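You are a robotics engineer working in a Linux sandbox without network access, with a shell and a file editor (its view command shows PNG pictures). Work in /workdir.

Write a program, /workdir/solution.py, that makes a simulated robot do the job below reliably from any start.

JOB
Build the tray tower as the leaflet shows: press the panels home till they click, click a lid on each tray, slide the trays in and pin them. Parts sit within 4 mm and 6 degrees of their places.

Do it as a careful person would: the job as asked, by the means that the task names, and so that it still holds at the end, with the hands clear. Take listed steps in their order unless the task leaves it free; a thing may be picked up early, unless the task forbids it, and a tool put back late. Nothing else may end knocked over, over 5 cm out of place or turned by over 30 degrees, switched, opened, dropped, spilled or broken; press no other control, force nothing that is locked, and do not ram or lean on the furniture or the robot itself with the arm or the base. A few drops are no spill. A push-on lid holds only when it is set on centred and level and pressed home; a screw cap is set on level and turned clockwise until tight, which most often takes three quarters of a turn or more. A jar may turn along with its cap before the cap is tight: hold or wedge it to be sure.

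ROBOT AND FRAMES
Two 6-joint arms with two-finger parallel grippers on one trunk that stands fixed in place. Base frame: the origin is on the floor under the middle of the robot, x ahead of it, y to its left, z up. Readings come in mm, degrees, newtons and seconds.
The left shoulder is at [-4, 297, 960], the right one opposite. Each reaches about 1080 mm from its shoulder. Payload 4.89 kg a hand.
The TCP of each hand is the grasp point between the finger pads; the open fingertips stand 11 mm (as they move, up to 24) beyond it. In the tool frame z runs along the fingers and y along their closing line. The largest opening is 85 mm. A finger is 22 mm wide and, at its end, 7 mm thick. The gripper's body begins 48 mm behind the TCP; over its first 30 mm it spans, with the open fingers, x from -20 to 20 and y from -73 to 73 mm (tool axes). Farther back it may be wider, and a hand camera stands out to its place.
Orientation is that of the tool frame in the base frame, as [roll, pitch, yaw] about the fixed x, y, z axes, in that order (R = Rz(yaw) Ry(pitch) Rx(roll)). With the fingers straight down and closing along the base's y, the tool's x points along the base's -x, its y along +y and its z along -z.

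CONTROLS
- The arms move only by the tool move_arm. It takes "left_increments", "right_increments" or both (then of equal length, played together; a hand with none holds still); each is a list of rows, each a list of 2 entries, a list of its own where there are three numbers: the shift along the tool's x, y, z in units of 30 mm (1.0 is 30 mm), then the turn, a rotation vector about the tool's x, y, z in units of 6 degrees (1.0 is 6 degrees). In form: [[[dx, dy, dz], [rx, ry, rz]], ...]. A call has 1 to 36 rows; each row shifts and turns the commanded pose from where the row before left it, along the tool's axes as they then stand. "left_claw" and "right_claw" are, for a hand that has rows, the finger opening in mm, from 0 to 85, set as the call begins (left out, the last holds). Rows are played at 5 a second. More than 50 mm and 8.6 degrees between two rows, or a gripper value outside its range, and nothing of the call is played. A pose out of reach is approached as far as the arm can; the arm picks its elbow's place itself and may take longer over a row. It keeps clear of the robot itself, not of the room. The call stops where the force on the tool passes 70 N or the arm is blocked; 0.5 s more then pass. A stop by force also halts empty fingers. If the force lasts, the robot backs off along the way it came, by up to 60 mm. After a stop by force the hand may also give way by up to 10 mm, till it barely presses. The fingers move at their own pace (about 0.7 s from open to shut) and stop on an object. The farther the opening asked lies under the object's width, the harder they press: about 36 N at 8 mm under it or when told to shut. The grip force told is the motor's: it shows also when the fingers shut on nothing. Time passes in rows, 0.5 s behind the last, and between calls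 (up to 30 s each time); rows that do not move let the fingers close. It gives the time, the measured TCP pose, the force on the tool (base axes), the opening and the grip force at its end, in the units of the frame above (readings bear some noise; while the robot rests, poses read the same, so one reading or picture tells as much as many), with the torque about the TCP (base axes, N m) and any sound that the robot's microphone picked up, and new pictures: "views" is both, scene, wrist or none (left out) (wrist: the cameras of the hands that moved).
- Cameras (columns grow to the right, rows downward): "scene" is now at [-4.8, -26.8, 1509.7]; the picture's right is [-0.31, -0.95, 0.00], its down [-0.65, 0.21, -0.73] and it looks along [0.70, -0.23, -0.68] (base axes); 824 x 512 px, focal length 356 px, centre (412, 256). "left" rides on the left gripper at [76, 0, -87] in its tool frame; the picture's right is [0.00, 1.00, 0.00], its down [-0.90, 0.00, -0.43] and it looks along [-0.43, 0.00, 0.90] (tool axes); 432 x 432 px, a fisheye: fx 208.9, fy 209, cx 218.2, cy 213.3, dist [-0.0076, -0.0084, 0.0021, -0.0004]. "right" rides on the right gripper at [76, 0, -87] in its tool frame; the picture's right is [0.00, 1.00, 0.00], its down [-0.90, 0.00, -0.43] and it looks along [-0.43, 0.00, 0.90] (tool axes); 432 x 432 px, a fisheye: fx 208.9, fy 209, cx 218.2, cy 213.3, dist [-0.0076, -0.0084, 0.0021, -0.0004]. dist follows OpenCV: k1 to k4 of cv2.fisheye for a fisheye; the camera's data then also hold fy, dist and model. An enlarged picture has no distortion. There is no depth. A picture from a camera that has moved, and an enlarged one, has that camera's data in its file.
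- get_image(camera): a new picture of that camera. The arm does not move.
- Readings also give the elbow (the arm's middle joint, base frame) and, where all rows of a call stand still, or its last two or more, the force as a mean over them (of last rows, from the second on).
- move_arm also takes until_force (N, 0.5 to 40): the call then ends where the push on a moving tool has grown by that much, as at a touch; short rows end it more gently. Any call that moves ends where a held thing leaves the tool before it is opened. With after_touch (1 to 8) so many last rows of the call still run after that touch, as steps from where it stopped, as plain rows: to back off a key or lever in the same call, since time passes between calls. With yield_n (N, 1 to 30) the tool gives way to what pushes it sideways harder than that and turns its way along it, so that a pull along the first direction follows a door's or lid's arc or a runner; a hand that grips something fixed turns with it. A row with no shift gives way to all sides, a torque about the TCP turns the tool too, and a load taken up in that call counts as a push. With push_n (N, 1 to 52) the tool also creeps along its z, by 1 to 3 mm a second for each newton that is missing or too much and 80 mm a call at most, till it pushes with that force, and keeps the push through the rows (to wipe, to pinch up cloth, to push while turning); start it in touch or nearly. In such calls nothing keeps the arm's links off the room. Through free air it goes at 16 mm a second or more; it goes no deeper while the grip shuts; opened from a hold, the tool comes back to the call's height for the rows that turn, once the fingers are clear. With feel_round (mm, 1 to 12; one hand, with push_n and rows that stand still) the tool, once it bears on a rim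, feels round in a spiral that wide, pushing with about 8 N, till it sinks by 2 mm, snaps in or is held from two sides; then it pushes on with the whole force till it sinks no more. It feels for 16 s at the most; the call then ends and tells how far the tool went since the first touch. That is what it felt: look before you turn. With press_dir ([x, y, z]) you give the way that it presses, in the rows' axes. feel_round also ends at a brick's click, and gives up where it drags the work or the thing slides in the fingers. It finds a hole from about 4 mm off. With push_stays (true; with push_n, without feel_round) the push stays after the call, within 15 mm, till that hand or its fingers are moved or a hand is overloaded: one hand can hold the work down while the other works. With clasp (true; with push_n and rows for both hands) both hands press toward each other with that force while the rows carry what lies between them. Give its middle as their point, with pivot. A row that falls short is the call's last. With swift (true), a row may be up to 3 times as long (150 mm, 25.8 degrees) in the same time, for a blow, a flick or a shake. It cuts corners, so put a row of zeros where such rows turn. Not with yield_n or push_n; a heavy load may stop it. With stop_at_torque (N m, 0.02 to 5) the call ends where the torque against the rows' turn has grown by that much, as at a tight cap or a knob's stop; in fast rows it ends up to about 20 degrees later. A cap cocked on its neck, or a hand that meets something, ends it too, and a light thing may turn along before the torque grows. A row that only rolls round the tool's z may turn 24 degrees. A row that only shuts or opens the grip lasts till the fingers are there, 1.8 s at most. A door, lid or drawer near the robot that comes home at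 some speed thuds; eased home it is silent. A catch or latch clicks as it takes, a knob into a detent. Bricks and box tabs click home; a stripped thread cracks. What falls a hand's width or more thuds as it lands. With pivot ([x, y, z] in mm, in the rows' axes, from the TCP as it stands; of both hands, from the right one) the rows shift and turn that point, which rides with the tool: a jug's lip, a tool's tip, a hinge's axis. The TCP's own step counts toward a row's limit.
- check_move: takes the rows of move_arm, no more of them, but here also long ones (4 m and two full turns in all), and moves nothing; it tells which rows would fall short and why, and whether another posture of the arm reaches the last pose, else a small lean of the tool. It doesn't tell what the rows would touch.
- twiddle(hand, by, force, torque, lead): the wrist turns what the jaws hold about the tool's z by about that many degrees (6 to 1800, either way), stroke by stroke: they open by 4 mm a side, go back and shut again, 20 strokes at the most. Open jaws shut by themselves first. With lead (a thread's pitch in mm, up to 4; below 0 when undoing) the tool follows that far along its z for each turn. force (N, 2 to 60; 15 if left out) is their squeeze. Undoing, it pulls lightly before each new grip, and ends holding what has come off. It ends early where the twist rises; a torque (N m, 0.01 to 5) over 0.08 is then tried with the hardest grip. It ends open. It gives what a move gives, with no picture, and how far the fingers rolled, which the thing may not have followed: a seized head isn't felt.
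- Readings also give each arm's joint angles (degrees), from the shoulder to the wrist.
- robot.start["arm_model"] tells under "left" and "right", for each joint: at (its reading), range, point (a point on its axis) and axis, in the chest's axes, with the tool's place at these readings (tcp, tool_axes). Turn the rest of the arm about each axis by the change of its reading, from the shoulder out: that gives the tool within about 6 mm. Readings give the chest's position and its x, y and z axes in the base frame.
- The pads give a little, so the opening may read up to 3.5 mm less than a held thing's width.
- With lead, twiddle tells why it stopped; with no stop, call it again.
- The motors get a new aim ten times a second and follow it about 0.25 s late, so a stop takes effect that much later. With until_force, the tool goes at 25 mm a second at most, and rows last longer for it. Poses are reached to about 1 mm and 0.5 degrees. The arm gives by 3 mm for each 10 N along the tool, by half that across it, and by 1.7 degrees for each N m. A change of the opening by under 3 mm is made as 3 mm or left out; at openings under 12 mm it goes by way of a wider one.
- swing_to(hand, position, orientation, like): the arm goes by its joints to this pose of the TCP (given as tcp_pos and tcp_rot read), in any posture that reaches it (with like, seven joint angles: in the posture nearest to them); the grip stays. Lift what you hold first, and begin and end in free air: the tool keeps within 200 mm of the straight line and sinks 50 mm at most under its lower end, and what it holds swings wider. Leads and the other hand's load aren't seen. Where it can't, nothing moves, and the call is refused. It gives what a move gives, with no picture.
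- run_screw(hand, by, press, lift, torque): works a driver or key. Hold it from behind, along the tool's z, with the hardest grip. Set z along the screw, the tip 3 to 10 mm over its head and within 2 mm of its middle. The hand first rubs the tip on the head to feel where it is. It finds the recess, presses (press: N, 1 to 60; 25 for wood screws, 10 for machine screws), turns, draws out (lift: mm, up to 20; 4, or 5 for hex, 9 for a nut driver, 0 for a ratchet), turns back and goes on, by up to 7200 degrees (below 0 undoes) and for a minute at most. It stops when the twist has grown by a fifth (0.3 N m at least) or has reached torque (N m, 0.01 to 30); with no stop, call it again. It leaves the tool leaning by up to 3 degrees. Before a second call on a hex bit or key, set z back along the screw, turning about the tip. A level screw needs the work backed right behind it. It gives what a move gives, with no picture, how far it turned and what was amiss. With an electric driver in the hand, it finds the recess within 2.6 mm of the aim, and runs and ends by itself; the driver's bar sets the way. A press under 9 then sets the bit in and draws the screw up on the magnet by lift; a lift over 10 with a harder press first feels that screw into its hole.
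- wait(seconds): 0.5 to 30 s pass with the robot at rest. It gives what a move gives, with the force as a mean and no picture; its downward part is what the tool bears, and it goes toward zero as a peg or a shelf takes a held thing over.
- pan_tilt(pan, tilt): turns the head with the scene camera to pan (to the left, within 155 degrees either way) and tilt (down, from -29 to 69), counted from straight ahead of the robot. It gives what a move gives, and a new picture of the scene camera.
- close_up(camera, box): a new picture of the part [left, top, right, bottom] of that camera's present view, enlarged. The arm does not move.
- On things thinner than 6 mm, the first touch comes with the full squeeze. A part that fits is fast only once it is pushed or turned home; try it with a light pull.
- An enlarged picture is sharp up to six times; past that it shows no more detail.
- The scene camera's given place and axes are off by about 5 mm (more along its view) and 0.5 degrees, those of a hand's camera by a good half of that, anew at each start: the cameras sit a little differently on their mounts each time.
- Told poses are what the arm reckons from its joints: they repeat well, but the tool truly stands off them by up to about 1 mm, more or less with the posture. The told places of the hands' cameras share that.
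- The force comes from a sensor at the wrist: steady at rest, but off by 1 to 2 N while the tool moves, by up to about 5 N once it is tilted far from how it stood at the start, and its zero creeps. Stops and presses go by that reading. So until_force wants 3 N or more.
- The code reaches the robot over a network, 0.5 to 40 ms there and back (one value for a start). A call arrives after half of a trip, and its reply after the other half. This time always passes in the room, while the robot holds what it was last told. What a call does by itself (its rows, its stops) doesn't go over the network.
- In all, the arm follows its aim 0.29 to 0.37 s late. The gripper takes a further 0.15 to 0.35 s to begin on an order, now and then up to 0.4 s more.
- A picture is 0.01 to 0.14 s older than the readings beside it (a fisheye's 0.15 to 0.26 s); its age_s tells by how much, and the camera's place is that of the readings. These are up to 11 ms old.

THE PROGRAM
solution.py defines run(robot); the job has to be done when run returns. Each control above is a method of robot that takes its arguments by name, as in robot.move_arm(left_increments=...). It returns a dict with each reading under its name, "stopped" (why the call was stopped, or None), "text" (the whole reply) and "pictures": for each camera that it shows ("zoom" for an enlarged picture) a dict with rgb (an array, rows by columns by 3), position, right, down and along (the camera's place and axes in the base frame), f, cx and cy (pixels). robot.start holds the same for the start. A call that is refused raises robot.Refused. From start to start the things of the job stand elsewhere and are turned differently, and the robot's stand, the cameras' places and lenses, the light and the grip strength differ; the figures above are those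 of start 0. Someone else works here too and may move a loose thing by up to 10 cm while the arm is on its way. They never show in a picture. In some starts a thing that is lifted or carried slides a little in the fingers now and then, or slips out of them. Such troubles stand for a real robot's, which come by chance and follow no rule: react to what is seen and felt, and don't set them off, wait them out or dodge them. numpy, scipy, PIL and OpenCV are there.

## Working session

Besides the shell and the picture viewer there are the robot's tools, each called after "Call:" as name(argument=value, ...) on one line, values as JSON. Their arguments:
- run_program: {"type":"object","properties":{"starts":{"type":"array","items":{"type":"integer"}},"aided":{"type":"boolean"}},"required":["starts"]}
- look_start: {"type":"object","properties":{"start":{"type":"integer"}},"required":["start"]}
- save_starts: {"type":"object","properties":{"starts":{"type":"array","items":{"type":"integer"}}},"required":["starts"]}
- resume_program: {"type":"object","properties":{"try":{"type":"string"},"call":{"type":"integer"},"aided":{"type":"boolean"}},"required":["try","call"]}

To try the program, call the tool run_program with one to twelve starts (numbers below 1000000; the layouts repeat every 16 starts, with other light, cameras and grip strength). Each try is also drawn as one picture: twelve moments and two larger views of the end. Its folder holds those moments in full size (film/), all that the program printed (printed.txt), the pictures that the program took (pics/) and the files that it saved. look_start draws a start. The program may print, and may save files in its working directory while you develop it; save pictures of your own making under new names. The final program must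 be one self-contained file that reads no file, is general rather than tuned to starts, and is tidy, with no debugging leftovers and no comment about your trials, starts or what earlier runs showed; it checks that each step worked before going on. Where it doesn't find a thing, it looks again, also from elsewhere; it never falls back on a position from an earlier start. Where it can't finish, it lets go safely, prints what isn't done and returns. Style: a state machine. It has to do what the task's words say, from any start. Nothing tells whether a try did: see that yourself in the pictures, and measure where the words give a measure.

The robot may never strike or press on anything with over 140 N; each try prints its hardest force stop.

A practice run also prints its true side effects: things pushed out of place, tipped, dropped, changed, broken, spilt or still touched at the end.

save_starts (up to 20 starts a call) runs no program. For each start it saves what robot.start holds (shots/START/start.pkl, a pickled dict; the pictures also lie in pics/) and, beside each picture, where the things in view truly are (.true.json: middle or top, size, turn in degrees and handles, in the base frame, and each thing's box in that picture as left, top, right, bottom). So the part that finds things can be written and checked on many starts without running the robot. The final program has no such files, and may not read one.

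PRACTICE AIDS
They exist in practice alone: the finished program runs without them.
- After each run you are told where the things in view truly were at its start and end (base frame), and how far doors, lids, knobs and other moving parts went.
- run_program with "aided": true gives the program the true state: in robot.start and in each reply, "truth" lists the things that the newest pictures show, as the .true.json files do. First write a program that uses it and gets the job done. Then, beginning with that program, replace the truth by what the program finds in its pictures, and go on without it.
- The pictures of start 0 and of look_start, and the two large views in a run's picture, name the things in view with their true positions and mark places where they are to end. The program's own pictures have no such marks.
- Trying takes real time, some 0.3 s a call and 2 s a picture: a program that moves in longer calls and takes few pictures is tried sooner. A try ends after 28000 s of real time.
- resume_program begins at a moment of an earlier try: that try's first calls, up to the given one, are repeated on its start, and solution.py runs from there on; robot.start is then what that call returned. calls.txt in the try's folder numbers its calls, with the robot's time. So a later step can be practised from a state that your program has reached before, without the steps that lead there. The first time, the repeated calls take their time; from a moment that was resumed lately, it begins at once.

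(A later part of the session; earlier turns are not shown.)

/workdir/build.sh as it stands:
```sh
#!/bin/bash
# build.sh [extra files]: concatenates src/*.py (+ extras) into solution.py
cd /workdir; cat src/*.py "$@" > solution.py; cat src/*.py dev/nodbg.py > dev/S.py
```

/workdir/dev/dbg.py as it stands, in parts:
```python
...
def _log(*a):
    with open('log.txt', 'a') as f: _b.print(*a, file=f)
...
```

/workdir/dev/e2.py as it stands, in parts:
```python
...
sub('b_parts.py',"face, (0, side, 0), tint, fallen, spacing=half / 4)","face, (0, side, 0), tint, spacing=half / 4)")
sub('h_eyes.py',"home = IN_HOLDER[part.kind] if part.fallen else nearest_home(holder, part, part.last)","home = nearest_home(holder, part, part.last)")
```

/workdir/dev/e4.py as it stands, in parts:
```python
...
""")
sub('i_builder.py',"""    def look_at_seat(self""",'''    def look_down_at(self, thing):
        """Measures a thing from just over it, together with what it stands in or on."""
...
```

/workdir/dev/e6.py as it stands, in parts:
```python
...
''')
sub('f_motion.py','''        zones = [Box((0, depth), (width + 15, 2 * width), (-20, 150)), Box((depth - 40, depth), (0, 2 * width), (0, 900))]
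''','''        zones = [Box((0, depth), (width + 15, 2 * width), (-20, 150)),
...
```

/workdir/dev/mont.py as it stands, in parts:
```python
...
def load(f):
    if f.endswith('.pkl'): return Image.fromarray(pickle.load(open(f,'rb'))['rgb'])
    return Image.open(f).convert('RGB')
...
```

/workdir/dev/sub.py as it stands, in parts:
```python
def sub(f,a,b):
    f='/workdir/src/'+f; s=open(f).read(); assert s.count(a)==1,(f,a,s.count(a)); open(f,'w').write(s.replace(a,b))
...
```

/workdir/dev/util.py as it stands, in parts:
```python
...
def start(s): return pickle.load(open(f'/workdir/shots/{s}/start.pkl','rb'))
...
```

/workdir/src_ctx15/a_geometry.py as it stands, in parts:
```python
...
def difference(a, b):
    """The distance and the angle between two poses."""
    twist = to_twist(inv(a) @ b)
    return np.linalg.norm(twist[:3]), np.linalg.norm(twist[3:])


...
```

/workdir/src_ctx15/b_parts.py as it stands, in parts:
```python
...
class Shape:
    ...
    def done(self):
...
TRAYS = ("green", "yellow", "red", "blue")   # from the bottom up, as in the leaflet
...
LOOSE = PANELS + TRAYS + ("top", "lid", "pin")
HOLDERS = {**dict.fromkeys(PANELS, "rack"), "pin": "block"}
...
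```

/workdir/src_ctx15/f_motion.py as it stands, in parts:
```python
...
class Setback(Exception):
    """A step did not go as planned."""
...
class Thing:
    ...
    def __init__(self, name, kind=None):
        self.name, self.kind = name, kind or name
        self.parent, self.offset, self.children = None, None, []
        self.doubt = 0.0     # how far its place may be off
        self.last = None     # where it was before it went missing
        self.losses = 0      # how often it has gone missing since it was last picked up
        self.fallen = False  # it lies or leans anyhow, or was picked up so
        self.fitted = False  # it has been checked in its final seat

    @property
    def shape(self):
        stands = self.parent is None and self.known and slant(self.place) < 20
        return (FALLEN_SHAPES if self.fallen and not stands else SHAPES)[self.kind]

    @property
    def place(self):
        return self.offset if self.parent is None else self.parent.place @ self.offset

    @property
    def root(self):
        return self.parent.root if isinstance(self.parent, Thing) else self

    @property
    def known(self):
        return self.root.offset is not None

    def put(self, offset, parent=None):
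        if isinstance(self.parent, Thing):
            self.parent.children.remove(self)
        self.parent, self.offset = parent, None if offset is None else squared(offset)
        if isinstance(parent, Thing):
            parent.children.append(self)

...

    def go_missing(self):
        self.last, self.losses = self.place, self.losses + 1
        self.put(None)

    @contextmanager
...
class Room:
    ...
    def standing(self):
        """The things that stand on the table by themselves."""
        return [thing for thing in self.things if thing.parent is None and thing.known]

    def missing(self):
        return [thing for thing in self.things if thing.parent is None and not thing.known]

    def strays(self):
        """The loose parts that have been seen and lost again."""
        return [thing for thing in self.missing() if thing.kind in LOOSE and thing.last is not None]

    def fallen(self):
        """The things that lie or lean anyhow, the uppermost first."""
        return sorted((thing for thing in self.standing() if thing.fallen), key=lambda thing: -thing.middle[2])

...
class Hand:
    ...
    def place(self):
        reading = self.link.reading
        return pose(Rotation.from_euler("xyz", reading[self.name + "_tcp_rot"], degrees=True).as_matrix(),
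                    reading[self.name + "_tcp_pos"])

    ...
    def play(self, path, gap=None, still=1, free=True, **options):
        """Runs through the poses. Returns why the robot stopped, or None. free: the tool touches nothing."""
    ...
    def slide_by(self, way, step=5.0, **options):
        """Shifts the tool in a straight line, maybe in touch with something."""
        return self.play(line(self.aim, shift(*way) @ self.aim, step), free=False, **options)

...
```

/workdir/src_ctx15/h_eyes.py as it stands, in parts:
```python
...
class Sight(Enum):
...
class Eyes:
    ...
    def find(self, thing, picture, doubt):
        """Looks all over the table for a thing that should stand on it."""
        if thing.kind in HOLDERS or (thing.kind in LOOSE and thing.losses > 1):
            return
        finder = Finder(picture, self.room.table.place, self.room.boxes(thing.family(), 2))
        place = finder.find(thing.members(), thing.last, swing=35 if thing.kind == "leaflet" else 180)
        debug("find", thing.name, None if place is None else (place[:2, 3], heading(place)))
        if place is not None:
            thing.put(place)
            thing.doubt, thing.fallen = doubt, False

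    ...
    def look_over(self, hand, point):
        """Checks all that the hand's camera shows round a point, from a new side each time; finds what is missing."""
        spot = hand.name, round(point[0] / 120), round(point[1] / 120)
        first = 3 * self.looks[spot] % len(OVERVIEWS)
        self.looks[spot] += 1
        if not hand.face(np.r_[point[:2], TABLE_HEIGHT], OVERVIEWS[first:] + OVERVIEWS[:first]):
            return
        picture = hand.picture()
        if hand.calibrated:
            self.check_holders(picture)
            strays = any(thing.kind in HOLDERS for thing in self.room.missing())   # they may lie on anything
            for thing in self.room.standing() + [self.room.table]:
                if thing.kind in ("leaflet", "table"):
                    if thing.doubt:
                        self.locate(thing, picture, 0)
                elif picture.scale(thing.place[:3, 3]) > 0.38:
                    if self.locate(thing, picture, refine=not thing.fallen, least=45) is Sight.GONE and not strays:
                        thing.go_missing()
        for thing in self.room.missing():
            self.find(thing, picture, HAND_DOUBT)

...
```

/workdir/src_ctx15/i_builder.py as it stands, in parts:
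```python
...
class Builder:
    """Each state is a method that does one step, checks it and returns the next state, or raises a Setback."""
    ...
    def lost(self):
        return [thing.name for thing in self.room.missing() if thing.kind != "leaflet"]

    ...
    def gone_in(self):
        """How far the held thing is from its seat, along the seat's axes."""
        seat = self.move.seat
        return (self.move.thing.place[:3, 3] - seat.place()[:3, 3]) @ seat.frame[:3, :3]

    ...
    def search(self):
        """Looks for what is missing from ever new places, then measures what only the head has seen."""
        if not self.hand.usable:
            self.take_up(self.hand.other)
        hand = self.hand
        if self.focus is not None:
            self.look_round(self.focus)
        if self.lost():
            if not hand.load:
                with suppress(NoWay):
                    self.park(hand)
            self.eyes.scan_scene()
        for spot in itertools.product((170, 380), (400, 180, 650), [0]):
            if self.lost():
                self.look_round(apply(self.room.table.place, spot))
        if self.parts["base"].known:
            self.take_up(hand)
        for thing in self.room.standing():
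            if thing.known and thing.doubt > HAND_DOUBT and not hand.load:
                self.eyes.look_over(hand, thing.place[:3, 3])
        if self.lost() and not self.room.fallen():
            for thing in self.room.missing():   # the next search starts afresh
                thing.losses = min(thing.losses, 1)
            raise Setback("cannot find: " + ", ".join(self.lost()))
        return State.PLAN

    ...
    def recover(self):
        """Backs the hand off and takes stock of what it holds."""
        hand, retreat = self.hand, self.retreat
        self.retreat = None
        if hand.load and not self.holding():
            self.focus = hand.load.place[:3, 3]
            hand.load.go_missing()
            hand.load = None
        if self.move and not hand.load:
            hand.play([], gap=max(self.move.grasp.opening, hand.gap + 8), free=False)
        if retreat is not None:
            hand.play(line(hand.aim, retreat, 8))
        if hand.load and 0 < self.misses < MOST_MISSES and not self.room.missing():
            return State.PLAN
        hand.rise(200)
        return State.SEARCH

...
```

Call:
run_program(starts=[560,561,562,563,564,565,566,567,568,569,570,575])

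```text
start 560: the program ran to its end; ended at 993 s after 585 calls; force stops 0; side effects: none; picture: runs/057_start560/film.png
truly, at the start (base frame, mm): tower base middle [738.0, -205.0, 749.0], turned 90.0 degrees; green drill tray middle [726.0, -480.0, 747.0], turned -80.0 degrees; yellow drill tray middle [698.0, -318.0, 747.0], turned -88.0 degrees; red drill tray middle [711.0, -582.0, 747.0], turned 95.0 degrees; blue drill tray middle [724.0, -393.0, 747.0], turned -88.0 degrees; locking pin middle [689.0, 86.0, 815.0], turned -82.0 degrees; teal tower side middle [848.0, 133.0, 822.0], turned -85.0 degrees; tower back middle [855.0, 51.0, 822.0], turned -85.0 degrees; purple tower side middle [862.0, -31.0, 822.0], turned -85.0 degrees; tower top middle [702.0, -75.0, 754.0], turned 76.0 degrees; tray lid middle [1006.0, -549.0, 747.0], turned -2.0 degrees; tray lid middle [894.0, -189.0, 747.0], turned -97.0 degrees; tray lid middle [918.0, -521.0, 747.0], turned 163.0 degrees; tray lid middle [900.0, -315.0, 747.0], turned -114.0 degrees; pin block middle [689.0, 86.0, 762.0], turned -82.0 degrees; panel rack middle [855.0, 51.0, 749.0], turned -85.0 degrees
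truly, at the end (base frame, mm): tower base middle [742.0, -203.0, 749.0], turned -90.0 degrees; green drill tray middle [738.0, -202.0, 769.0], turned -90.0 degrees; yellow drill tray middle [738.0, -202.0, 801.0], turned -90.0 degrees; red drill tray middle [738.0, -202.0, 833.0], turned -90.0 degrees; blue drill tray middle [737.0, -203.0, 865.0], turned -91.0 degrees; locking pin middle [689.0, -201.0, 818.0], turned 90.0 degrees; teal tower side middle [752.0, -174.0, 822.0], turned -90.0 degrees; tower back middle [800.0, -203.0, 822.0], turned -90.0 degrees; purple tower side middle [751.0, -231.0, 822.0], turned -90.0 degrees; tower top middle [756.0, -202.0, 904.0], turned -90.0 degrees; tray lid middle [752.0, -203.0, 877.0], turned 89.0 degrees; tray lid middle [753.0, -202.0, 813.0], turned 90.0 degrees; tray lid middle [753.0, -202.0, 845.0], turned -90.0 degrees; tray lid middle [753.0, -202.0, 781.0], turned 90.0 degrees
pick: the back does not come up
pick: the back is not where it was
pick: the purple does not come up
The tray tower is built and pinned.

start 561: the program ran to its end; ended at 714 s after 429 calls; force stops 0; side effects: none; picture: runs/057_start561/film.png
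truly, at the start (base frame, mm): tower base middle [639.0, 518.0, 749.0], turned -39.0 degrees; green drill tray middle [752.0, 204.0, 747.0], turned -53.0 degrees; yellow drill tray middle [606.0, 316.0, 747.0], turned 149.0 degrees; red drill tray middle [786.0, 77.0, 747.0], turned -31.0 degrees; blue drill tray middle [698.0, 286.0, 747.0], turned -41.0 degrees; locking pin middle [349.0, 574.0, 815.0], turned -17.0 degrees; teal tower side middle [447.0, 773.0, 822.0], turned -53.0 degrees; tower back middle [496.0, 707.0, 822.0], turned -53.0 degrees; purple tower side middle [546.0, 641.0, 822.0], turned -53.0 degrees; tower top middle [459.0, 407.0, 754.0], turned -49.0 degrees; tray lid middle [894.0, 333.0, 747.0], turned -29.0 degrees; tray lid middle [738.0, 452.0, 747.0], turned -38.0 degrees; tray lid middle [980.0, 287.0, 747.0], turned 138.0 degrees; tray lid middle [807.0, 398.0, 747.0], turned -49.0 degrees; pin block middle [349.0, 574.0, 762.0], turned -17.0 degrees; panel rack middle [496.0, 707.0, 749.0], turned -53.0 degrees
truly, at the end (base frame, mm): tower base middle [642.0, 522.0, 749.0], turned -39.0 degrees; green drill tray middle [640.0, 518.0, 769.0], turned -39.0 degrees; yellow drill tray middle [640.0, 519.0, 801.0], turned -39.0 degrees; red drill tray middle [639.0, 519.0, 833.0], turned -39.0 degrees; blue drill tray middle [639.0, 519.0, 865.0], turned -39.0 degrees; locking pin middle [609.0, 482.0, 818.0], turned 141.0 degrees; teal tower side middle [626.0, 547.0, 822.0], turned -39.0 degrees; tower back middle [679.0, 567.0, 822.0], turned -39.0 degrees; purple tower side middle [670.0, 512.0, 822.0], turned -39.0 degrees; tower top middle [651.0, 533.0, 904.0], turned -39.0 degrees; tray lid middle [649.0, 531.0, 813.0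], turned 141.0 degrees; tray lid middle [649.0, 531.0, 877.0], turned 141.0 degrees; tray lid middle [648.0, 531.0, 845.0], turned 141.0 degrees; tray lid middle [649.0, 530.0, 781.0], turned -39.0 degrees
press: the lid 4 does not click home
The tray tower is built and pinned.

start 562: the program ran to its end; ended at 643 s after 415 calls; force stops 0; side effects: none; picture: runs/057_start562/film.png
truly, at the start (base frame, mm): tower base middle [773.0, -150.0, 749.0], turned -83.0 degrees; green drill tray middle [601.0, -421.0, 747.0], turned -89.0 degrees; yellow drill tray middle [574.0, -188.0, 747.0], turned 65.0 degrees; red drill tray middle [609.0, -510.0, 747.0], turned -91.0 degrees; blue drill tray middle [585.0, -344.0, 747.0], turned -84.0 degrees; locking pin middle [576.0, 125.0, 815.0], turned -109.0 degrees; teal tower side middle [764.0, 157.0, 822.0], turned -76.0 degrees; tower back middle [785.0, 77.0, 822.0], turned -76.0 degrees; purple tower side middle [805.0, -3.0, 822.0], turned -76.0 degrees; tower top middle [633.0, 22.0, 754.0], turned 93.0 degrees; tray lid middle [753.0, -429.0, 747.0], turned 8.0 degrees; tray lid middle [822.0, -302.0, 747.0], turned -106.0 degrees; tray lid middle [885.0, -514.0, 747.0], turned -180.0 degrees; tray lid middle [874.0, -405.0, 747.0], turned 108.0 degrees; pin block middle [576.0, 125.0, 762.0], turned -109.0 degrees; panel rack middle [785.0, 77.0, 749.0], turned -76.0 degrees
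truly, at the end (base frame, mm): tower base middle [781.0, -149.0, 749.0], turned -85.0 degrees; green drill tray middle [777.0, -150.0, 769.0], turned -84.0 degrees; yellow drill tray middle [777.0, -150.0, 801.0], turned -84.0 degrees; red drill tray middle [777.0, -149.0, 833.0], turned -84.0 degrees; blue drill tray middle [778.0, -151.0, 865.0], turned -84.0 degrees; locking pin middle [729.0, -155.0, 818.0], turned 95.0 degrees; teal tower side middle [789.0, -120.0, 822.0], turned -85.0 degrees; tower back middle [840.0, -144.0, 822.0], turned -84.0 degrees; purple tower side middle [794.0, -177.0, 822.0], turned -85.0 degrees; tower top middle [796.0, -148.0, 904.0], turned -85.0 degrees; tray lid middle [793.0, -149.0, 877.0], turned 96.0 degrees; tray lid middle [792.0, -148.0, 813.0], turned 96.0 degrees; tray lid middle [792.0, -148.0, 845.0], turned -84.0 degrees; tray lid middle [792.0, -148.0, 781.0], turned 96.0 degrees
The tray tower is built and pinned.

start 563: the program ran to its end; ended at 842 s after 504 calls; force stops 0; side effects: none; picture: runs/057_start563/film.png
truly, at the start (base frame, mm): tower base middle [748.0, -346.0, 749.0], turned -84.0 degrees; green drill tray middle [613.0, -580.0, 747.0], turned -86.0 degrees; yellow drill tray middle [583.0, -417.0, 747.0], turned -15.0 degrees; red drill tray middle [701.0, -729.0, 747.0], turned -74.0 degrees; blue drill tray middle [554.0, -700.0, 747.0], turned -9.0 degrees; locking pin middle [689.0, -82.0, 815.0], turned -62.0 degrees; teal tower side middle [808.0, -63.0, 822.0], turned -82.0 degrees; tower back middle [819.0, -145.0, 822.0], turned -82.0 degrees; purple tower side middle [830.0, -227.0, 822.0], turned -82.0 degrees; tower top middle [582.0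, -188.0, 754.0], turned 6.0 degrees; tray lid middle [830.0, -553.0, 747.0], turned -69.0 degrees; tray lid middle [832.0, -461.0, 747.0], turned -85.0 degrees; tray lid middle [842.0, -681.0, 747.0], turned -60.0 degrees; tray lid middle [691.0, -470.0, 747.0], turned -79.0 degrees; pin block middle [689.0, -82.0, 762.0], turned -62.0 degrees; panel rack middle [819.0, -145.0, 749.0], turned -82.0 degrees
truly, at the end (base frame, mm): tower base middle [753.0, -344.0, 749.0], turned -85.0 degrees; green drill tray middle [749.0, -344.0, 769.0], turned -85.0 degrees; yellow drill tray middle [749.0, -345.0, 801.0], turned -85.0 degrees; red drill tray middle [749.0, -344.0, 833.0], turned -84.0 degrees; blue drill tray middle [749.0, -345.0, 865.0], turned -85.0 degrees; locking pin middle [702.0, -350.0, 818.0], turned 179.0 degrees; teal tower side middle [760.0, -315.0, 822.0], turned -85.0 degrees; tower back middle [811.0, -339.0, 822.0], turned -85.0 degrees; purple tower side middle [765.0, -372.0, 822.0], turned -85.0 degrees; tower top middle [767.0, -343.0, 904.0], turned -85.0 degrees; tray lid middle [764.0, -343.0, 781.0], turned 95.0 degrees; tray lid middle [764.0, -343.0, 877.0], turned -85.0 degrees; tray lid middle [763.0, -343.0, 845.0], turned -84.0 degrees; tray lid middle [764.0, -343.0, 813.0], turned -85.0 degrees
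carry: the right hand was stopped on its way: stopped in row 13 (right hand): the held thing left the tool; the commanded pose is now the measured one
pick: the lid 4 is not where it was
carry: the right hand was stopped on its way: stopped in row 6 (right hand): the held thing left the tool; the commanded pose is now the measured one
The tray tower is built and pinned.

start 564: the program ran to its end; ended at 862 s after 523 calls; force stops 0; side effects: none; picture: runs/057_start564/film.png
truly, at the start (base frame, mm): tower base middle [748.0, -193.0, 749.0], turned -82.0 degrees; green drill tray middle [667.0, -485.0, 747.0], turned -90.0 degrees; yellow drill tray middle [580.0, -274.0, 747.0], turned 76.0 degrees; red drill tray middle [595.0, -568.0, 747.0], turned 94.0 degrees; blue drill tray middle [616.0, -405.0, 747.0], turned -98.0 degrees; locking pin middle [656.0, 82.0, 815.0], turned -71.0 degrees; teal tower side middle [805.0, 99.0, 822.0], turned -79.0 degrees; tower back middle [820.0, 18.0, 822.0], turned -79.0 degrees; purple tower side middle [835.0, -63.0, 822.0], turned -79.0 degrees; tower top middle [654.0, -47.0, 754.0], turned 111.0 degrees; tray lid middle [864.0, -476.0, 747.0], turned -92.0 degrees; tray lid middle [742.0, -313.0, 747.0], turned -87.0 degrees; tray lid middle [818.0, -567.0, 747.0], turned -124.0 degrees; tray lid middle [889.0, -401.0, 747.0], turned -86.0 degrees; pin block middle [656.0, 82.0, 762.0], turned -71.0 degrees; panel rack middle [820.0, 18.0, 749.0], turned -79.0 degrees
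truly, at the end (base frame, mm): tower base middle [752.0, -194.0, 749.0], turned -83.0 degrees; green drill tray middle [748.0, -194.0, 769.0], turned -83.0 degrees; yellow drill tray middle [748.0, -194.0, 801.0], turned -83.0 degrees; red drill tray middle [748.0, -194.0, 833.0], turned -84.0 degrees; blue drill tray middle [748.0, -194.0, 865.0], turned -84.0 degrees; locking pin middle [700.0, -198.0, 818.0], turned 7.0 degrees; teal tower side middle [758.0, -164.0, 822.0], turned -83.0 degrees; tower back middle [810.0, -187.0, 822.0], turned -83.0 degrees; purple tower side middle [765.0, -221.0, 822.0], turned -83.0 degrees; tower top middle [766.0, -192.0, 904.0], turned -83.0 degrees; tray lid middle [763.0, -192.0, 845.0], turned 97.0 degrees; tray lid middle [763.0, -192.0, 813.0], turned -83.0 degrees; tray lid middle [763.0, -192.0, 877.0], turned -84.0 degrees; tray lid middle [763.0, -192.0, 781.0], turned -83.0 degrees
pick: the purple does not come up
carry: the right hand was stopped on its way: stopped in row 8 (right hand): the held thing left the tool; the commanded pose is now the measured one
carry: the right hand was stopped on its way: stopped in row 8 (right hand): the held thing left the tool; the commanded pose is now the measured one
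The tray tower is built and pinned.

start 565: the program ran to its end; ended at 810 s after 484 calls; force stops 0; side effects: none; picture: runs/057_start565/film.png
truly, at the start (base frame, mm): tower base middle [797.0, -143.0, 749.0], turned -90.0 degrees; green drill tray middle [694.0, -458.0, 747.0], turned -86.0 degrees; yellow drill tray middle [629.0, -237.0, 747.0], turned 83.0 degrees; red drill tray middle [692.0, -564.0, 747.0], turned 82.0 degrees; blue drill tray middle [656.0, -374.0, 747.0], turned -88.0 degrees; locking pin middle [611.0, 64.0, 815.0], turned -106.0 degrees; teal tower side middle [891.0, 141.0, 822.0], turned -97.0 degrees; tower back middle [881.0, 59.0, 822.0], turned -97.0 degrees; purple tower side middle [871.0, -23.0, 822.0], turned -97.0 degrees; tower top middle [638.0, -108.0, 754.0], turned -151.0 degrees; tray lid middle [986.0, -352.0, 747.0], turned 126.0 degrees; tray lid middle [868.0, -245.0, 747.0], turned -89.0 degrees; tray lid middle [871.0, -497.0, 747.0], turned -146.0 degrees; tray lid middle [827.0, -354.0, 747.0], turned -113.0 degrees; pin block middle [611.0, 64.0, 762.0], turned -106.0 degrees; panel rack middle [881.0, 59.0, 749.0], turned -97.0 degrees
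truly, at the end (base frame, mm): tower base middle [803.0, -141.0, 749.0], turned -91.0 degrees; green drill tray middle [799.0, -140.0, 769.0], turned -91.0 degrees; yellow drill tray middle [799.0, -140.0, 801.0], turned -91.0 degrees; red drill tray middle [799.0, -141.0, 833.0], turned -91.0 degrees; blue drill tray middle [799.0, -141.0, 865.0], turned -91.0 degrees; locking pin middle [751.0, -141.0, 818.0], turned -1.0 degrees; teal tower side middle [813.0, -112.0, 822.0], turned -91.0 degrees; tower back middle [862.0, -142.0, 822.0], turned -91.0 degrees; purple tower side middle [813.0, -169.0, 822.0], turned -91.0 degrees; tower top middle [818.0, -141.0, 904.0], turned -91.0 degrees; tray lid middle [814.0, -141.0, 781.0], turned 89.0 degrees; tray lid middle [814.0, -141.0, 845.0], turned -91.0 degrees; tray lid middle [814.0, -141.0, 877.0], turned -91.0 degrees; tray lid middle [814.0, -140.0, 813.0], turned -91.0 degrees
pick: the lid 2 does not come up
The tray tower is built and pinned.

start 566: the program ran to its end; ended at 4400 s after 1932 calls; force stops 0; side effects: none; picture: runs/057_start566/film.png
truly, at the start (base frame, mm): tower base middle [823.0, -223.0, 749.0], turned -109.0 degrees; green drill tray middle [729.0, -535.0, 747.0], turned -90.0 degrees; yellow drill tray middle [638.0, -321.0, 747.0], turned 134.0 degrees; red drill tray middle [700.0, -637.0, 747.0], turned -87.0 degrees; blue drill tray middle [678.0, -445.0, 747.0], turned 81.0 degrees; locking pin middle [690.0, 30.0, 815.0], turned -63.0 degrees; teal tower side middle [867.0, 79.0, 822.0], turned -93.0 degrees; tower back middle [864.0, -3.0, 822.0], turned -93.0 degrees; purple tower side middle [860.0, -86.0, 822.0], turned -93.0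 degrees; tower top middle [639.0, -96.0, 754.0], turned -108.0 degrees; tray lid middle [898.0, -532.0, 747.0], turned -94.0 degrees; tray lid middle [795.0, -361.0, 747.0], turned 97.0 degrees; tray lid middle [913.0, -624.0, 747.0], turned -105.0 degrees; tray lid middle [815.0, -450.0, 747.0], turned -86.0 degrees; pin block middle [690.0, 30.0, 762.0], turned -63.0 degrees
truly, at the end (base frame, mm): tower base middle [829.0, -221.0, 749.0], turned -110.0 degrees; green drill tray middle [826.0, -219.0, 769.0], turned -110.0 degrees; yellow drill tray middle [826.0, -219.0, 801.0], turned -110.0 degrees; red drill tray middle [825.0, -220.0, 833.0], turned -111.0 degrees; blue drill tray middle [826.0, -219.0, 865.0], turned -110.0 degrees; locking pin middle [781.0, -202.0, 818.0], turned 169.0 degrees; teal tower side middle [848.0, -198.0, 822.0], turned -110.0 degrees; tower back middle [884.0, -241.0, 822.0], turned -109.0 degrees; purple tower side middle [829.0, -251.0, 822.0], turned -110.0 degrees; tower top middle [843.0, -226.0, 904.0], turned -110.0 degrees; tray lid middle [839.0, -225.0, 845.0], turned -111.0 degrees; tray lid middle [840.0, -224.0, 813.0], turned 70.0 degrees; tray lid middle [840.0, -225.0, 877.0], turned 69.0 degrees; tray lid middle [840.0, -225.0, 781.0], turned -110.0 degrees
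carry: the lid 4 does not get to its seat
search: cannot find: yellow
search: cannot find: yellow
search: cannot find: yellow
search: cannot find: yellow
search: cannot find: yellow
search: cannot find: yellow
search: cannot find: yellow
search: cannot find: yellow
search: cannot find: yellow
search: cannot find: yellow
search: cannot find: yellow
search: cannot find: yellow
search: cannot find: yellow
search: cannot find: yellow
search: cannot find: yellow
search: cannot find: yellow
carry: the right hand was stopped on its way: stopped in row 10 (right hand): the held thing left the tool; the commanded pose is now the measured one
pick: the lid 2 is not held as it should be
carry: the right hand was stopped on its way: stopped in row 6 (right hand): the held thing left the tool; the commanded pose is now the measured one
The tray tower is built and pinned.

start 567: the program ran to its end; ended at 876 s after 505 calls; force stops 0; side effects: none; picture: runs/057_start567/film.png
truly, at the start (base frame, mm): tower base middle [749.0, -136.0, 749.0], turned -95.0 degrees; green drill tray middle [670.0, -446.0, 747.0], turned -91.0 degrees; yellow drill tray middle [685.0, -264.0, 747.0], turned -70.0 degrees; red drill tray middle [564.0, -534.0, 747.0], turned -92.0 degrees; blue drill tray middle [629.0, -362.0, 747.0], turned 90.0 degrees; locking pin middle [664.0, 158.0, 815.0], turned -103.0 degrees; teal tower side middle [778.0, 165.0, 822.0], turned -86.0 degrees; tower back middle [783.0, 83.0, 822.0], turned -86.0 degrees; purple tower side middle [788.0, 1.0, 822.0], turned -86.0 degrees; tower top middle [595.0, 15.0, 754.0], turned 44.0 degrees; tray lid middle [811.0, -443.0, 747.0], turned -94.0 degrees; tray lid middle [853.0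, -265.0, 747.0], turned -179.0 degrees; tray lid middle [953.0, -532.0, 747.0], turned 90.0 degrees; tray lid middle [908.0, -395.0, 747.0], turned -2.0 degrees; pin block middle [664.0, 158.0, 762.0], turned -103.0 degrees; panel rack middle [783.0, 83.0, 749.0], turned -86.0 degrees
truly, at the end (base frame, mm): tower base middle [757.0, -136.0, 749.0], turned -95.0 degrees; green drill tray middle [753.0, -136.0, 769.0], turned -96.0 degrees; yellow drill tray middle [753.0, -135.0, 801.0], turned -95.0 degrees; red drill tray middle [753.0, -136.0, 833.0], turned -95.0 degrees; blue drill tray middle [753.0, -136.0, 865.0], turned -96.0 degrees; locking pin middle [705.0, -132.0, 818.0], turned 175.0 degrees; teal tower side middle [770.0, -109.0, 822.0], turned -95.0 degrees; tower back middle [815.0, -141.0, 822.0], turned -95.0 degrees; purple tower side middle [764.0, -165.0, 822.0], turned -95.0 degrees; tower top middle [771.0, -137.0, 904.0], turned -95.0 degrees; tray lid middle [768.0, -137.0, 781.0], turned -95.0 degrees; tray lid middle [768.0, -137.0, 813.0], turned -95.0 degrees; tray lid middle [768.0, -138.0, 877.0], turned -96.0 degrees; tray lid middle [768.0, -137.0, 845.0], turned -95.0 degrees
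carry: the right hand was stopped on its way: stopped in row 17 (right hand): the held thing left the tool; the commanded pose is now the measured one
The tray tower is built and pinned.

start 568: the program ran to its end; ended at 938 s after 539 calls; force stops 0; side effects: none; picture: runs/057_start568/film.png
truly, at the start (base frame, mm): tower base middle [823.0, -122.0, 749.0], turned 87.0 degrees; green drill tray middle [656.0, -430.0, 747.0], turned -89.0 degrees; yellow drill tray middle [618.0, -249.0, 747.0], turned 74.0 degrees; red drill tray middle [649.0, -530.0, 747.0], turned 61.0 degrees; blue drill tray middle [638.0, -354.0, 747.0], turned -90.0 degrees; locking pin middle [613.0, 85.0, 815.0], turned -88.0 degrees; teal tower side middle [835.0, 154.0, 822.0], turned -89.0 degrees; tower back middle [836.0, 71.0, 822.0], turned -89.0 degrees; purple tower side middle [836.0, -11.0, 822.0], turned -89.0 degrees; tower top middle [629.0, -83.0, 754.0], turned -164.0 degrees; tray lid middle [914.0, -417.0, 747.0], turned -95.0 degrees; tray lid middle [801.0, -249.0, 747.0], turned -80.0 degrees; tray lid middle [976.0, -521.0, 747.0], turned -30.0 degrees; tray lid middle [795.0, -359.0, 747.0], turned -68.0 degrees; pin block middle [613.0, 85.0, 762.0], turned -88.0 degrees; panel rack middle [836.0, 71.0, 749.0], turned -89.0 degrees
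truly, at the end (base frame, mm): tower base middle [831.0, -122.0, 749.0], turned -90.0 degrees; green drill tray middle [828.0, -121.0, 769.0], turned -90.0 degrees; yellow drill tray middle [827.0, -122.0, 801.0], turned -90.0 degrees; red drill tray middle [827.0, -122.0, 833.0], turned -90.0 degrees; blue drill tray middle [828.0, -121.0, 865.0], turned -90.0 degrees; locking pin middle [780.0, -120.0, 818.0], turned 99.0 degrees; teal tower side middle [841.0, -93.0, 822.0], turned -90.0 degrees; tower back middle [890.0, -122.0, 822.0], turned -90.0 degrees; purple tower side middle [841.0, -150.0, 822.0], turned -90.0 degrees; tower top middle [846.0, -121.0, 904.0], turned -90.0 degrees; tray lid middle [843.0, -121.0, 781.0], turned -90.0 degrees; tray lid middle [842.0, -122.0, 845.0], turned -90.0 degrees; tray lid middle [843.0, -121.0, 877.0], turned -90.0 degrees; tray lid middle [842.0, -122.0, 813.0], turned 90.0 degrees
pick: the teal does not come up
carry: the right hand was stopped on its way: stopped in row 10 (right hand): the held thing left the tool; the commanded pose is now the measured one
The tray tower is built and pinned.

start 569: the program ran to its end; ended at 856 s after 532 calls; force stops 0; side effects: none; picture: runs/057_start569/film.png
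truly, at the start (base frame, mm): tower base middle [819.0, -205.0, 749.0], turned 19.0 degrees; green drill tray middle [747.0, -448.0, 747.0], turned -89.0 degrees; yellow drill tray middle [678.0, -215.0, 747.0], turned 8.0 degrees; red drill tray middle [605.0, -446.0, 747.0], turned -105.0 degrees; blue drill tray middle [630.0, -341.0, 747.0], turned -113.0 degrees; locking pin middle [611.0, 106.0, 815.0], turned -107.0 degrees; teal tower side middle [811.0, 110.0, 822.0], turned -103.0 degrees; tower back middle [792.0, 30.0, 822.0], turned -103.0 degrees; purple tower side middle [773.0, -51.0, 822.0], turned -103.0 degrees; tower top middle [593.0, -28.0, 754.0], turned -23.0 degrees; tray lid middle [954.0, -541.0, 747.0], turned 3.0 degrees; tray lid middle [573.0, -165.0, 747.0], turned 90.0 degrees; tray lid middle [864.0, -540.0, 747.0], turned -174.0 degrees; tray lid middle [826.0, -351.0, 747.0], turned -88.0 degrees; pin block middle [611.0, 106.0, 762.0], turned -107.0 degrees; panel rack middle [792.0, 30.0, 749.0], turned -103.0 degrees
truly, at the end (base frame, mm): tower base middle [843.0, -203.0, 749.0], turned -91.0 degrees; green drill tray middle [840.0, -203.0, 769.0], turned -91.0 degrees; yellow drill tray middle [839.0, -203.0, 801.0], turned -90.0 degrees; red drill tray middle [839.0, -203.0, 833.0], turned -91.0 degrees; blue drill tray middle [840.0, -203.0, 865.0], turned -91.0 degrees; locking pin middle [791.0, -203.0, 818.0], turned 90.0 degrees; teal tower side middle [854.0, -175.0, 822.0], turned -91.0 degrees; tower back middle [902.0, -204.0, 822.0], turned -91.0 degrees; purple tower side middle [853.0, -232.0, 822.0], turned -91.0 degrees; tower top middle [858.0, -203.0, 904.0], turned -91.0 degrees; tray lid middle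 [854.0, -203.0, 845.0], turned 89.0 degrees; tray lid middle [855.0, -203.0, 781.0], turned 89.0 degrees; tray lid middle [855.0, -203.0, 877.0], turned -91.0 degrees; tray lid middle [854.0, -203.0, 813.0], turned -90.0 degrees
pick: the top does not come up
carry: the right hand was stopped on its way: stopped in row 19 (right hand): the held thing left the tool; the commanded pose is now the measured one
The tray tower is built and pinned.

start 570: the program ran to its end; ended at 906 s after 547 calls; force stops 0; side effects: none; picture: runs/057_start570/film.png
truly, at the start (base frame, mm): tower base middle [814.0, -170.0, 749.0], turned 7.0 degrees; green drill tray middle [684.0, -442.0, 747.0], turned -92.0 degrees; yellow drill tray middle [567.0, -221.0, 747.0], turned 96.0 degrees; red drill tray middle [590.0, -539.0, 747.0], turned -119.0 degrees; blue drill tray middle [654.0, -331.0, 747.0], turned 4.0 degrees; locking pin middle [670.0, 142.0, 815.0], turned -66.0 degrees; teal tower side middle [832.0, 155.0, 822.0], turned -102.0 degrees; tower back middle [814.0, 75.0, 822.0], turned -102.0 degrees; purple tower side middle [796.0, -6.0, 822.0], turned -102.0 degrees; tower top middle [590.0, 9.0, 754.0], turned -100.0 degrees; tray lid middle [868.0, -392.0, 747.0], turned -14.0 degrees; tray lid middle [748.0, -334.0, 747.0], turned -79.0 degrees; tray lid middle [883.0, -503.0, 747.0], turned -102.0 degrees; tray lid middle [654.0, -122.0, 747.0], turned 153.0 degrees; pin block middle [670.0, 142.0, 762.0], turned -66.0 degrees; panel rack middle [814.0, 75.0, 749.0], turned -102.0 degrees
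truly, at the end (base frame, mm): tower base middle [818.0, -171.0, 749.0], turned -90.0 degrees; green drill tray middle [814.0, -171.0, 769.0], turned -90.0 degrees; yellow drill tray middle [814.0, -172.0, 801.0], turned -91.0 degrees; red drill tray middle [814.0, -172.0, 833.0], turned -91.0 degrees; blue drill tray middle [814.0, -171.0, 865.0], turned -90.0 degrees; locking pin middle [766.0, -170.0, 818.0], turned 180.0 degrees; teal tower side middle [828.0, -143.0, 822.0], turned -90.0 degrees; tower back middle [876.0, -172.0, 822.0], turned -90.0 degrees; purple tower side middle [828.0, -200.0, 822.0], turned -90.0 degrees; tower top middle [832.0, -171.0, 904.0], turned -90.0 degrees; tray lid middle [829.0, -172.0, 845.0], turned -91.0 degrees; tray lid middle [829.0, -171.0, 781.0], turned -90.0 degrees; tray lid middle [829.0, -171.0, 877.0], turned -90.0 degrees; tray lid middle [829.0, -172.0, 813.0], turned -90.0 degrees
plan: the left camera has too few views of the base
The tray tower is built and pinned.

start 575: the program ran to its end; ended at 727 s after 440 calls; force stops 0; side effects: none; picture: runs/057_start575/film.png
truly, at the start (base frame, mm): tower base middle [693.0, 564.0, 749.0], turned -42.0 degrees; green drill tray middle [815.0, 270.0, 747.0], turned -45.0 degrees; yellow drill tray middle [674.0, 319.0, 747.0], turned -1.0 degrees; red drill tray middle [818.0, 146.0, 747.0], turned 142.0 degrees; blue drill tray middle [1038.0, 433.0, 747.0], turned 50.0 degrees; locking pin middle [392.0, 578.0, 815.0], turned -79.0 degrees; teal tower side middle [480.0, 791.0, 822.0], turned -30.0 degrees; tower back middle [552.0, 750.0, 822.0], turned -30.0 degrees; purple tower side middle [624.0, 710.0, 822.0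], turned -30.0 degrees; tower top middle [498.0, 499.0, 754.0], turned 113.0 degrees; tray lid middle [873.0, 413.0, 747.0], turned -62.0 degrees; tray lid middle [774.0, 451.0, 747.0], turned -55.0 degrees; tray lid middle [940.0, 271.0, 747.0], turned -18.0 degrees; tray lid middle [599.0, 422.0, 747.0], turned -5.0 degrees; pin block middle [392.0, 578.0, 762.0], turned -79.0 degrees
truly, at the end (base frame, mm): tower base middle [693.0, 565.0, 749.0], turned -42.0 degrees; green drill tray middle [690.0, 562.0, 769.0], turned -42.0 degrees; yellow drill tray middle [690.0, 562.0, 801.0], turned -42.0 degrees; red drill tray middle [690.0, 562.0, 833.0], turned -42.0 degrees; blue drill tray middle [690.0, 562.0, 865.0], turned -42.0 degrees; locking pin middle [658.0, 525.0, 818.0], turned 48.0 degrees; teal tower side middle [678.0, 591.0, 822.0], turned -42.0 degrees; tower back middle [732.0, 608.0, 822.0], turned -42.0 degrees; purple tower side middle [721.0, 553.0, 822.0], turned -42.0 degrees; tower top middle [702.0, 575.0, 904.0], turned -42.0 degrees; tray lid middle [700.0, 573.0, 813.0], turned 138.0 degrees; tray lid middle [700.0, 573.0, 877.0], turned 138.0 degrees; tray lid middle [700.0, 573.0, 845.0], turned 138.0 degrees; tray lid middle [700.0, 573.0, 781.0], turned 138.0 degrees; pin block middle [392.0, 578.0, 762.0], turned -79.0 degrees
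The tray tower is built and pinned.
```

```bash
cd /workdir && cmp solution.py dev/sol_057.py && echo same; ls runs/057_start566 | head; ls runs/057_start566/pics | wc -l; head -c 600 runs/057_start566/calls.txt; grep -n "stopped\|left the tool" runs/057_start566/calls.txt | head -20 | cut -c1-220
```

```text
same
calls.txt
film
film.png
pics
printed.txt
solution.py
1556
1 0.1 s get_image
2 0.1 s get_image
3 0.1 s get_image
4 13.0 s move_arm
5 20.8 s move_arm
6 23.4 s move_arm
7 25.6 s move_arm
8 25.6 s close_up
9 41.8 s move_arm
10 41.8 s close_up
11 46.4 s move_arm
12 46.4 s close_up
13 53.8 s move_arm
14 53.8 s close_up
15 58.2 s move_arm
16 58.3 s close_up
17 61.2 s move_arm
18 61.2 s close_up
19 65.5 s move_arm
20 65.5 s close_up
21 69.9 s move_arm
22 69.9 s get_image
23 74.7 s move_arm
24 74.7 s get_image
25 76.8 s move_arm
26 81.2 s move_arm
27 81.2 s close_up
28 82.8 s move_arm
29 85.2 s move_arm
30 86.2 s move_arm
31 87.2 s move_arm
32 88.2 s move_arm
```

View /workdir/runs/057_start566/film.png

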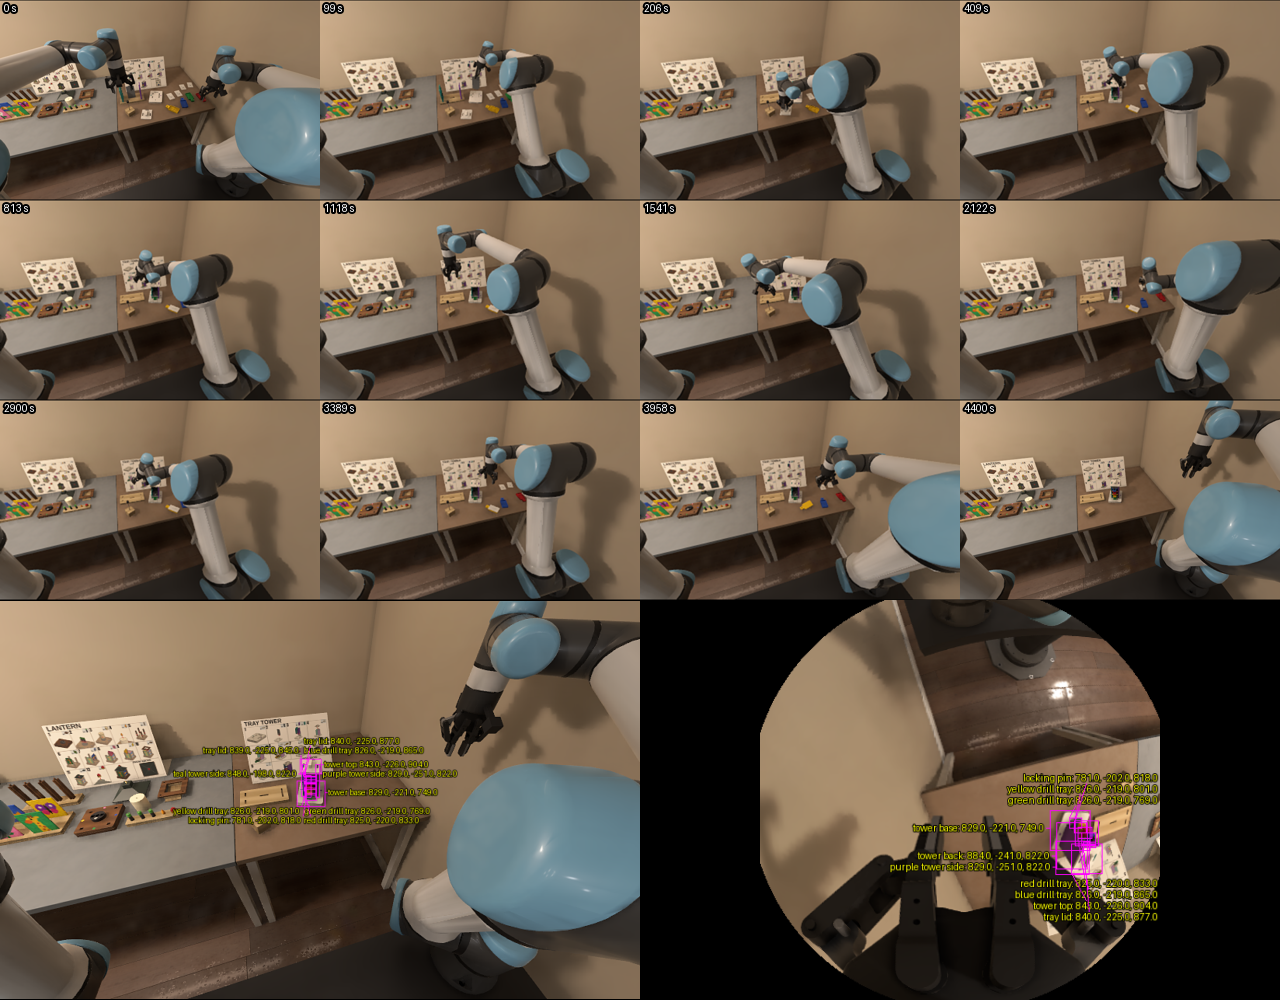

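```bash
cd /workdir && awk '$2>380 && $2<560 && $4!="move_arm"{printf "%s:%s:%s ", $1,$2,substr($4,1,3)}' runs/057_start566/calls.txt; echo; ls runs/057_start566/pics | grep png | sed -n '30,62p' | tr '\n' ' '; cat dev/mont.py
```

```text
226:385.8:get 228:391.6:clo 230:395.8:get 232:398.1:get 234:402.1:get 236:408.9:get 238:421.6:get 240:424.9:get 242:429.6:get 244:433.7:get 246:437.7:get 248:444.5:get 250:449.2:get 252:451.3:get 254:455.3:get 256:462.1:get 258:469.8:clo 260:473.8:clo 262:480.6:clo 264:488.8:get 266:494.2:get 268:496.3:get 270:500.4:get 272:507.2:get 274:516.9:clo 276:520.9:clo 278:527.7:clo 280:532.4:get 282:535.9:get 284:538.1:get 286:542.1:get 288:546.1:get 290:553.0:get 292:557.8:get 294:559.6:get 
1012_zoom.png 1014_zoom.png 1016_right.png 1018_right.png 101_zoom.png 1021_right.png 1023_right.png 1025_right.png 1027_zoom.png 1029_zoom.png 1031_zoom.png 1033_right.png 1035_right.png 1037_right.png 1039_right.png 1041_right.png 1043_right.png 1047_right.png 1049_right.png 1051_right.png 1053_right.png 1055_right.png 1057_zoom.png 1059_right.png 1061_right.png 1063_right.png 1065_right.png 1067_right.png 1069_right.png 1072_right.png 1074_right.png 1076_right.png 1078_right.png import sys,pickle,numpy as np
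from PIL import Image, ImageDraw
def load(f):
    if f.endswith('.pkl'): return Image.fromarray(pickle.load(open(f,'rb'))['rgb'])
    return Image.open(f).convert('RGB')
def mont(files,out,cols=3,scale=1.0,gamma=1.0):
    ims=[load(f) if isinstance(f,str) else f for f in files]
    ims=[i.resize((int(i.width*scale),int(i.height*scale)),Image.LANCZOS) for i in ims]
    w=max(i.width for i in ims);h=max(i.height for i in ims)
    W=Image.new('RGB',(w*min(cols,len(ims)),h*((len(ims)+cols-1)//cols)))
    for k,i in enumerate(ims):
        if gamma!=1: i=Image.fromarray((255*(np.array(i)/255.)**gamma).astype('uint8'))
        W.paste(i,((k%cols)*w,(k//cols)*h))
        if isinstance(files[k],str): ImageDraw.Draw(W).text(((k%cols)*w+3,(k//cols)*h+3),files[k].split('/')[-1],fill=(255,255,0))
    W.save(out)
if __name__=='__main__':
    mont(sys.argv[4:],'m0.png',int(sys.argv[1]),float(sys.argv[2]),float(sys.argv[3]))
```

```bash
cd /workdir && P=runs/057_start566/pics; sed -n '205,226p' runs/057_start566/calls.txt | tr '\n' ';'; L=$(ls $P | grep png | sort -n | awk -F_ '$1>=212 && $1<=228 || $1==258 || $1==260 || $1==262 {print "'$P'/"$0}'); echo $L; python3 dev/mont.py 4 0.9 0.8 $L
```

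```text
205 332.9 s move_arm;206 333.9 s move_arm;207 335.1 s move_arm;208 337.3 s move_arm;209 343.3 s move_arm;210 343.3 s close_up;211 344.9 s move_arm;212 344.9 s close_up;213 347.2 s move_arm;214 348.6 s move_arm;215 350.2 s move_arm;216 352.8 s move_arm;217 359.0 s move_arm;218 359.0 s get_image;219 361.9 s move_arm;220 361.9 s get_image;221 365.9 s move_arm;222 365.9 s get_image;223 372.8 s move_arm;224 372.8 s get_image;225 385.8 s move_arm;226 385.8 s get_image;runs/057_start566/pics/219_zoom.png runs/057_start566/pics/227_zoom.png runs/057_start566/pics/260_right.png runs/057_start566/pics/262_zoom.png
```

View /workdir/m0.png

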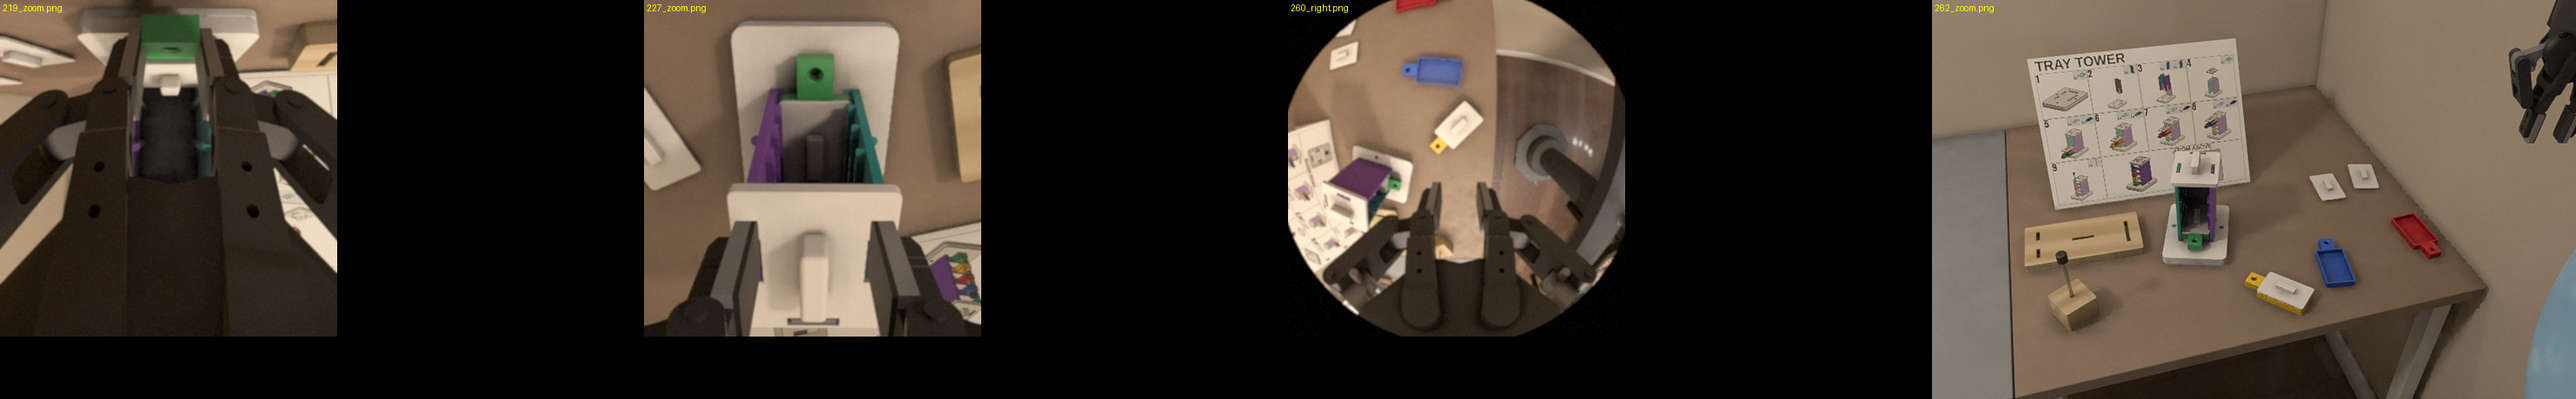

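```bash
cd /workdir/dev && PYTHONPATH=. python3 - <<'EOF'
from sub import *
sub('f_motion.py','''since it was last picked up
''','''since it was last picked up; a fall counts twice
''')
sub('f_motion.py','''    def go_missing(self):
        self.last, self.losses = self.place, self.losses + 1
        self.put(None)
''','''    @property
    def astray(self):
        """Whether, when missing, it may lie anyhow and on anything."""
        return self.kind in HOLDERS or (self.kind in LOOSE and self.losses > 1)

    def go_missing(self, fell=False):
        self.last, self.losses = self.place, self.losses + 1 + fell
        self.put(None)
''')
sub('f_motion.py','''    def fallen(self):
        """The things that lie''','''    def start_afresh(self):
        """After a vain search: a stray may stand on the table after all, or lie under what is now in its place."""
        for stray in self.strays():
            stray.losses = 1
            for thing in self.standing():
                if thing.kind in LOOSE and difference(thing.place, stray.last)[0] < 45:
                    thing.go_missing(fell=True)

    def fallen(self):
        """The things that lie''')
sub('h_eyes.py','''        if thing.kind in HOLDERS or (thing.kind in LOOSE and thing.losses > 1):
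            return
''','''        if thing.astray:
            return
''')
sub('h_eyes.py','''            strays = any(thing.kind in HOLDERS for thing in self.room.missing())   # they may lie on anything
''','''            covered = any(thing.astray for thing in self.room.missing())
''')
sub('h_eyes.py','is Sight.GONE and not strays:','is Sight.GONE and not covered:')
sub('i_builder.py','''        if self.lost() and not self.room.fallen():
            for thing in self.room.missing():   # the next search starts afresh
                thing.losses = min(thing.losses, 1)
            raise Setback("cannot find: " + ", ".join(self.lost()))
''','''        lost = self.lost()
        if lost and not self.room.fallen():
            self.room.start_afresh()
            raise Setback("cannot find: " + ", ".join(lost))
''')
sub('i_builder.py','''            hand.load.go_missing()
''','''            hand.load.go_missing(fell=True)
''')
EOF
cat > drop6.py <<'EOF'


# dev: lids only; each is let go once over its tray
STEPS = TRAYS
class Dropper(Builder):
    def look_at_seat(self, refine):
        Builder.look_at_seat(self, refine)
        thing, seat, hand, _ = self.move
        if thing.kind == 'lid' and seat.parent and seat.parent.name not in self.done:
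            if self.gone_in()[2] > 20 and self.rng.random() < 0.4: return
            self.done.add(seat.parent.name)
            off = self.rng.normal(size=3) * (1, 1, 0) * self.rng.choice([0, 0, 5, 18])
            hand.slide_by(off, 8)
            hand.play([], gap=hand.gap + 6, still=2); hand.play([], gap=0)
            _log('   DROP', thing.name, self.gone_in())
            raise Setback('induced')
    def check(self):
        state = Builder.check(self)
        thing, seat, hand, _ = self.move
        if thing.kind == 'lid' and seat.parent: seat.parent.fitted = True
        return state
def run(robot):
    b = Dropper(robot); b.done = set()
    b.rng = np.random.default_rng(int(robot.start['pictures']['scene']['rgb'].sum()) % 100000)
    b.run()
EOF
cd .. && ./build.sh dev/dbg.py dev/drop6.py && python3 -c "import solution"
```

```text
(no output)
```

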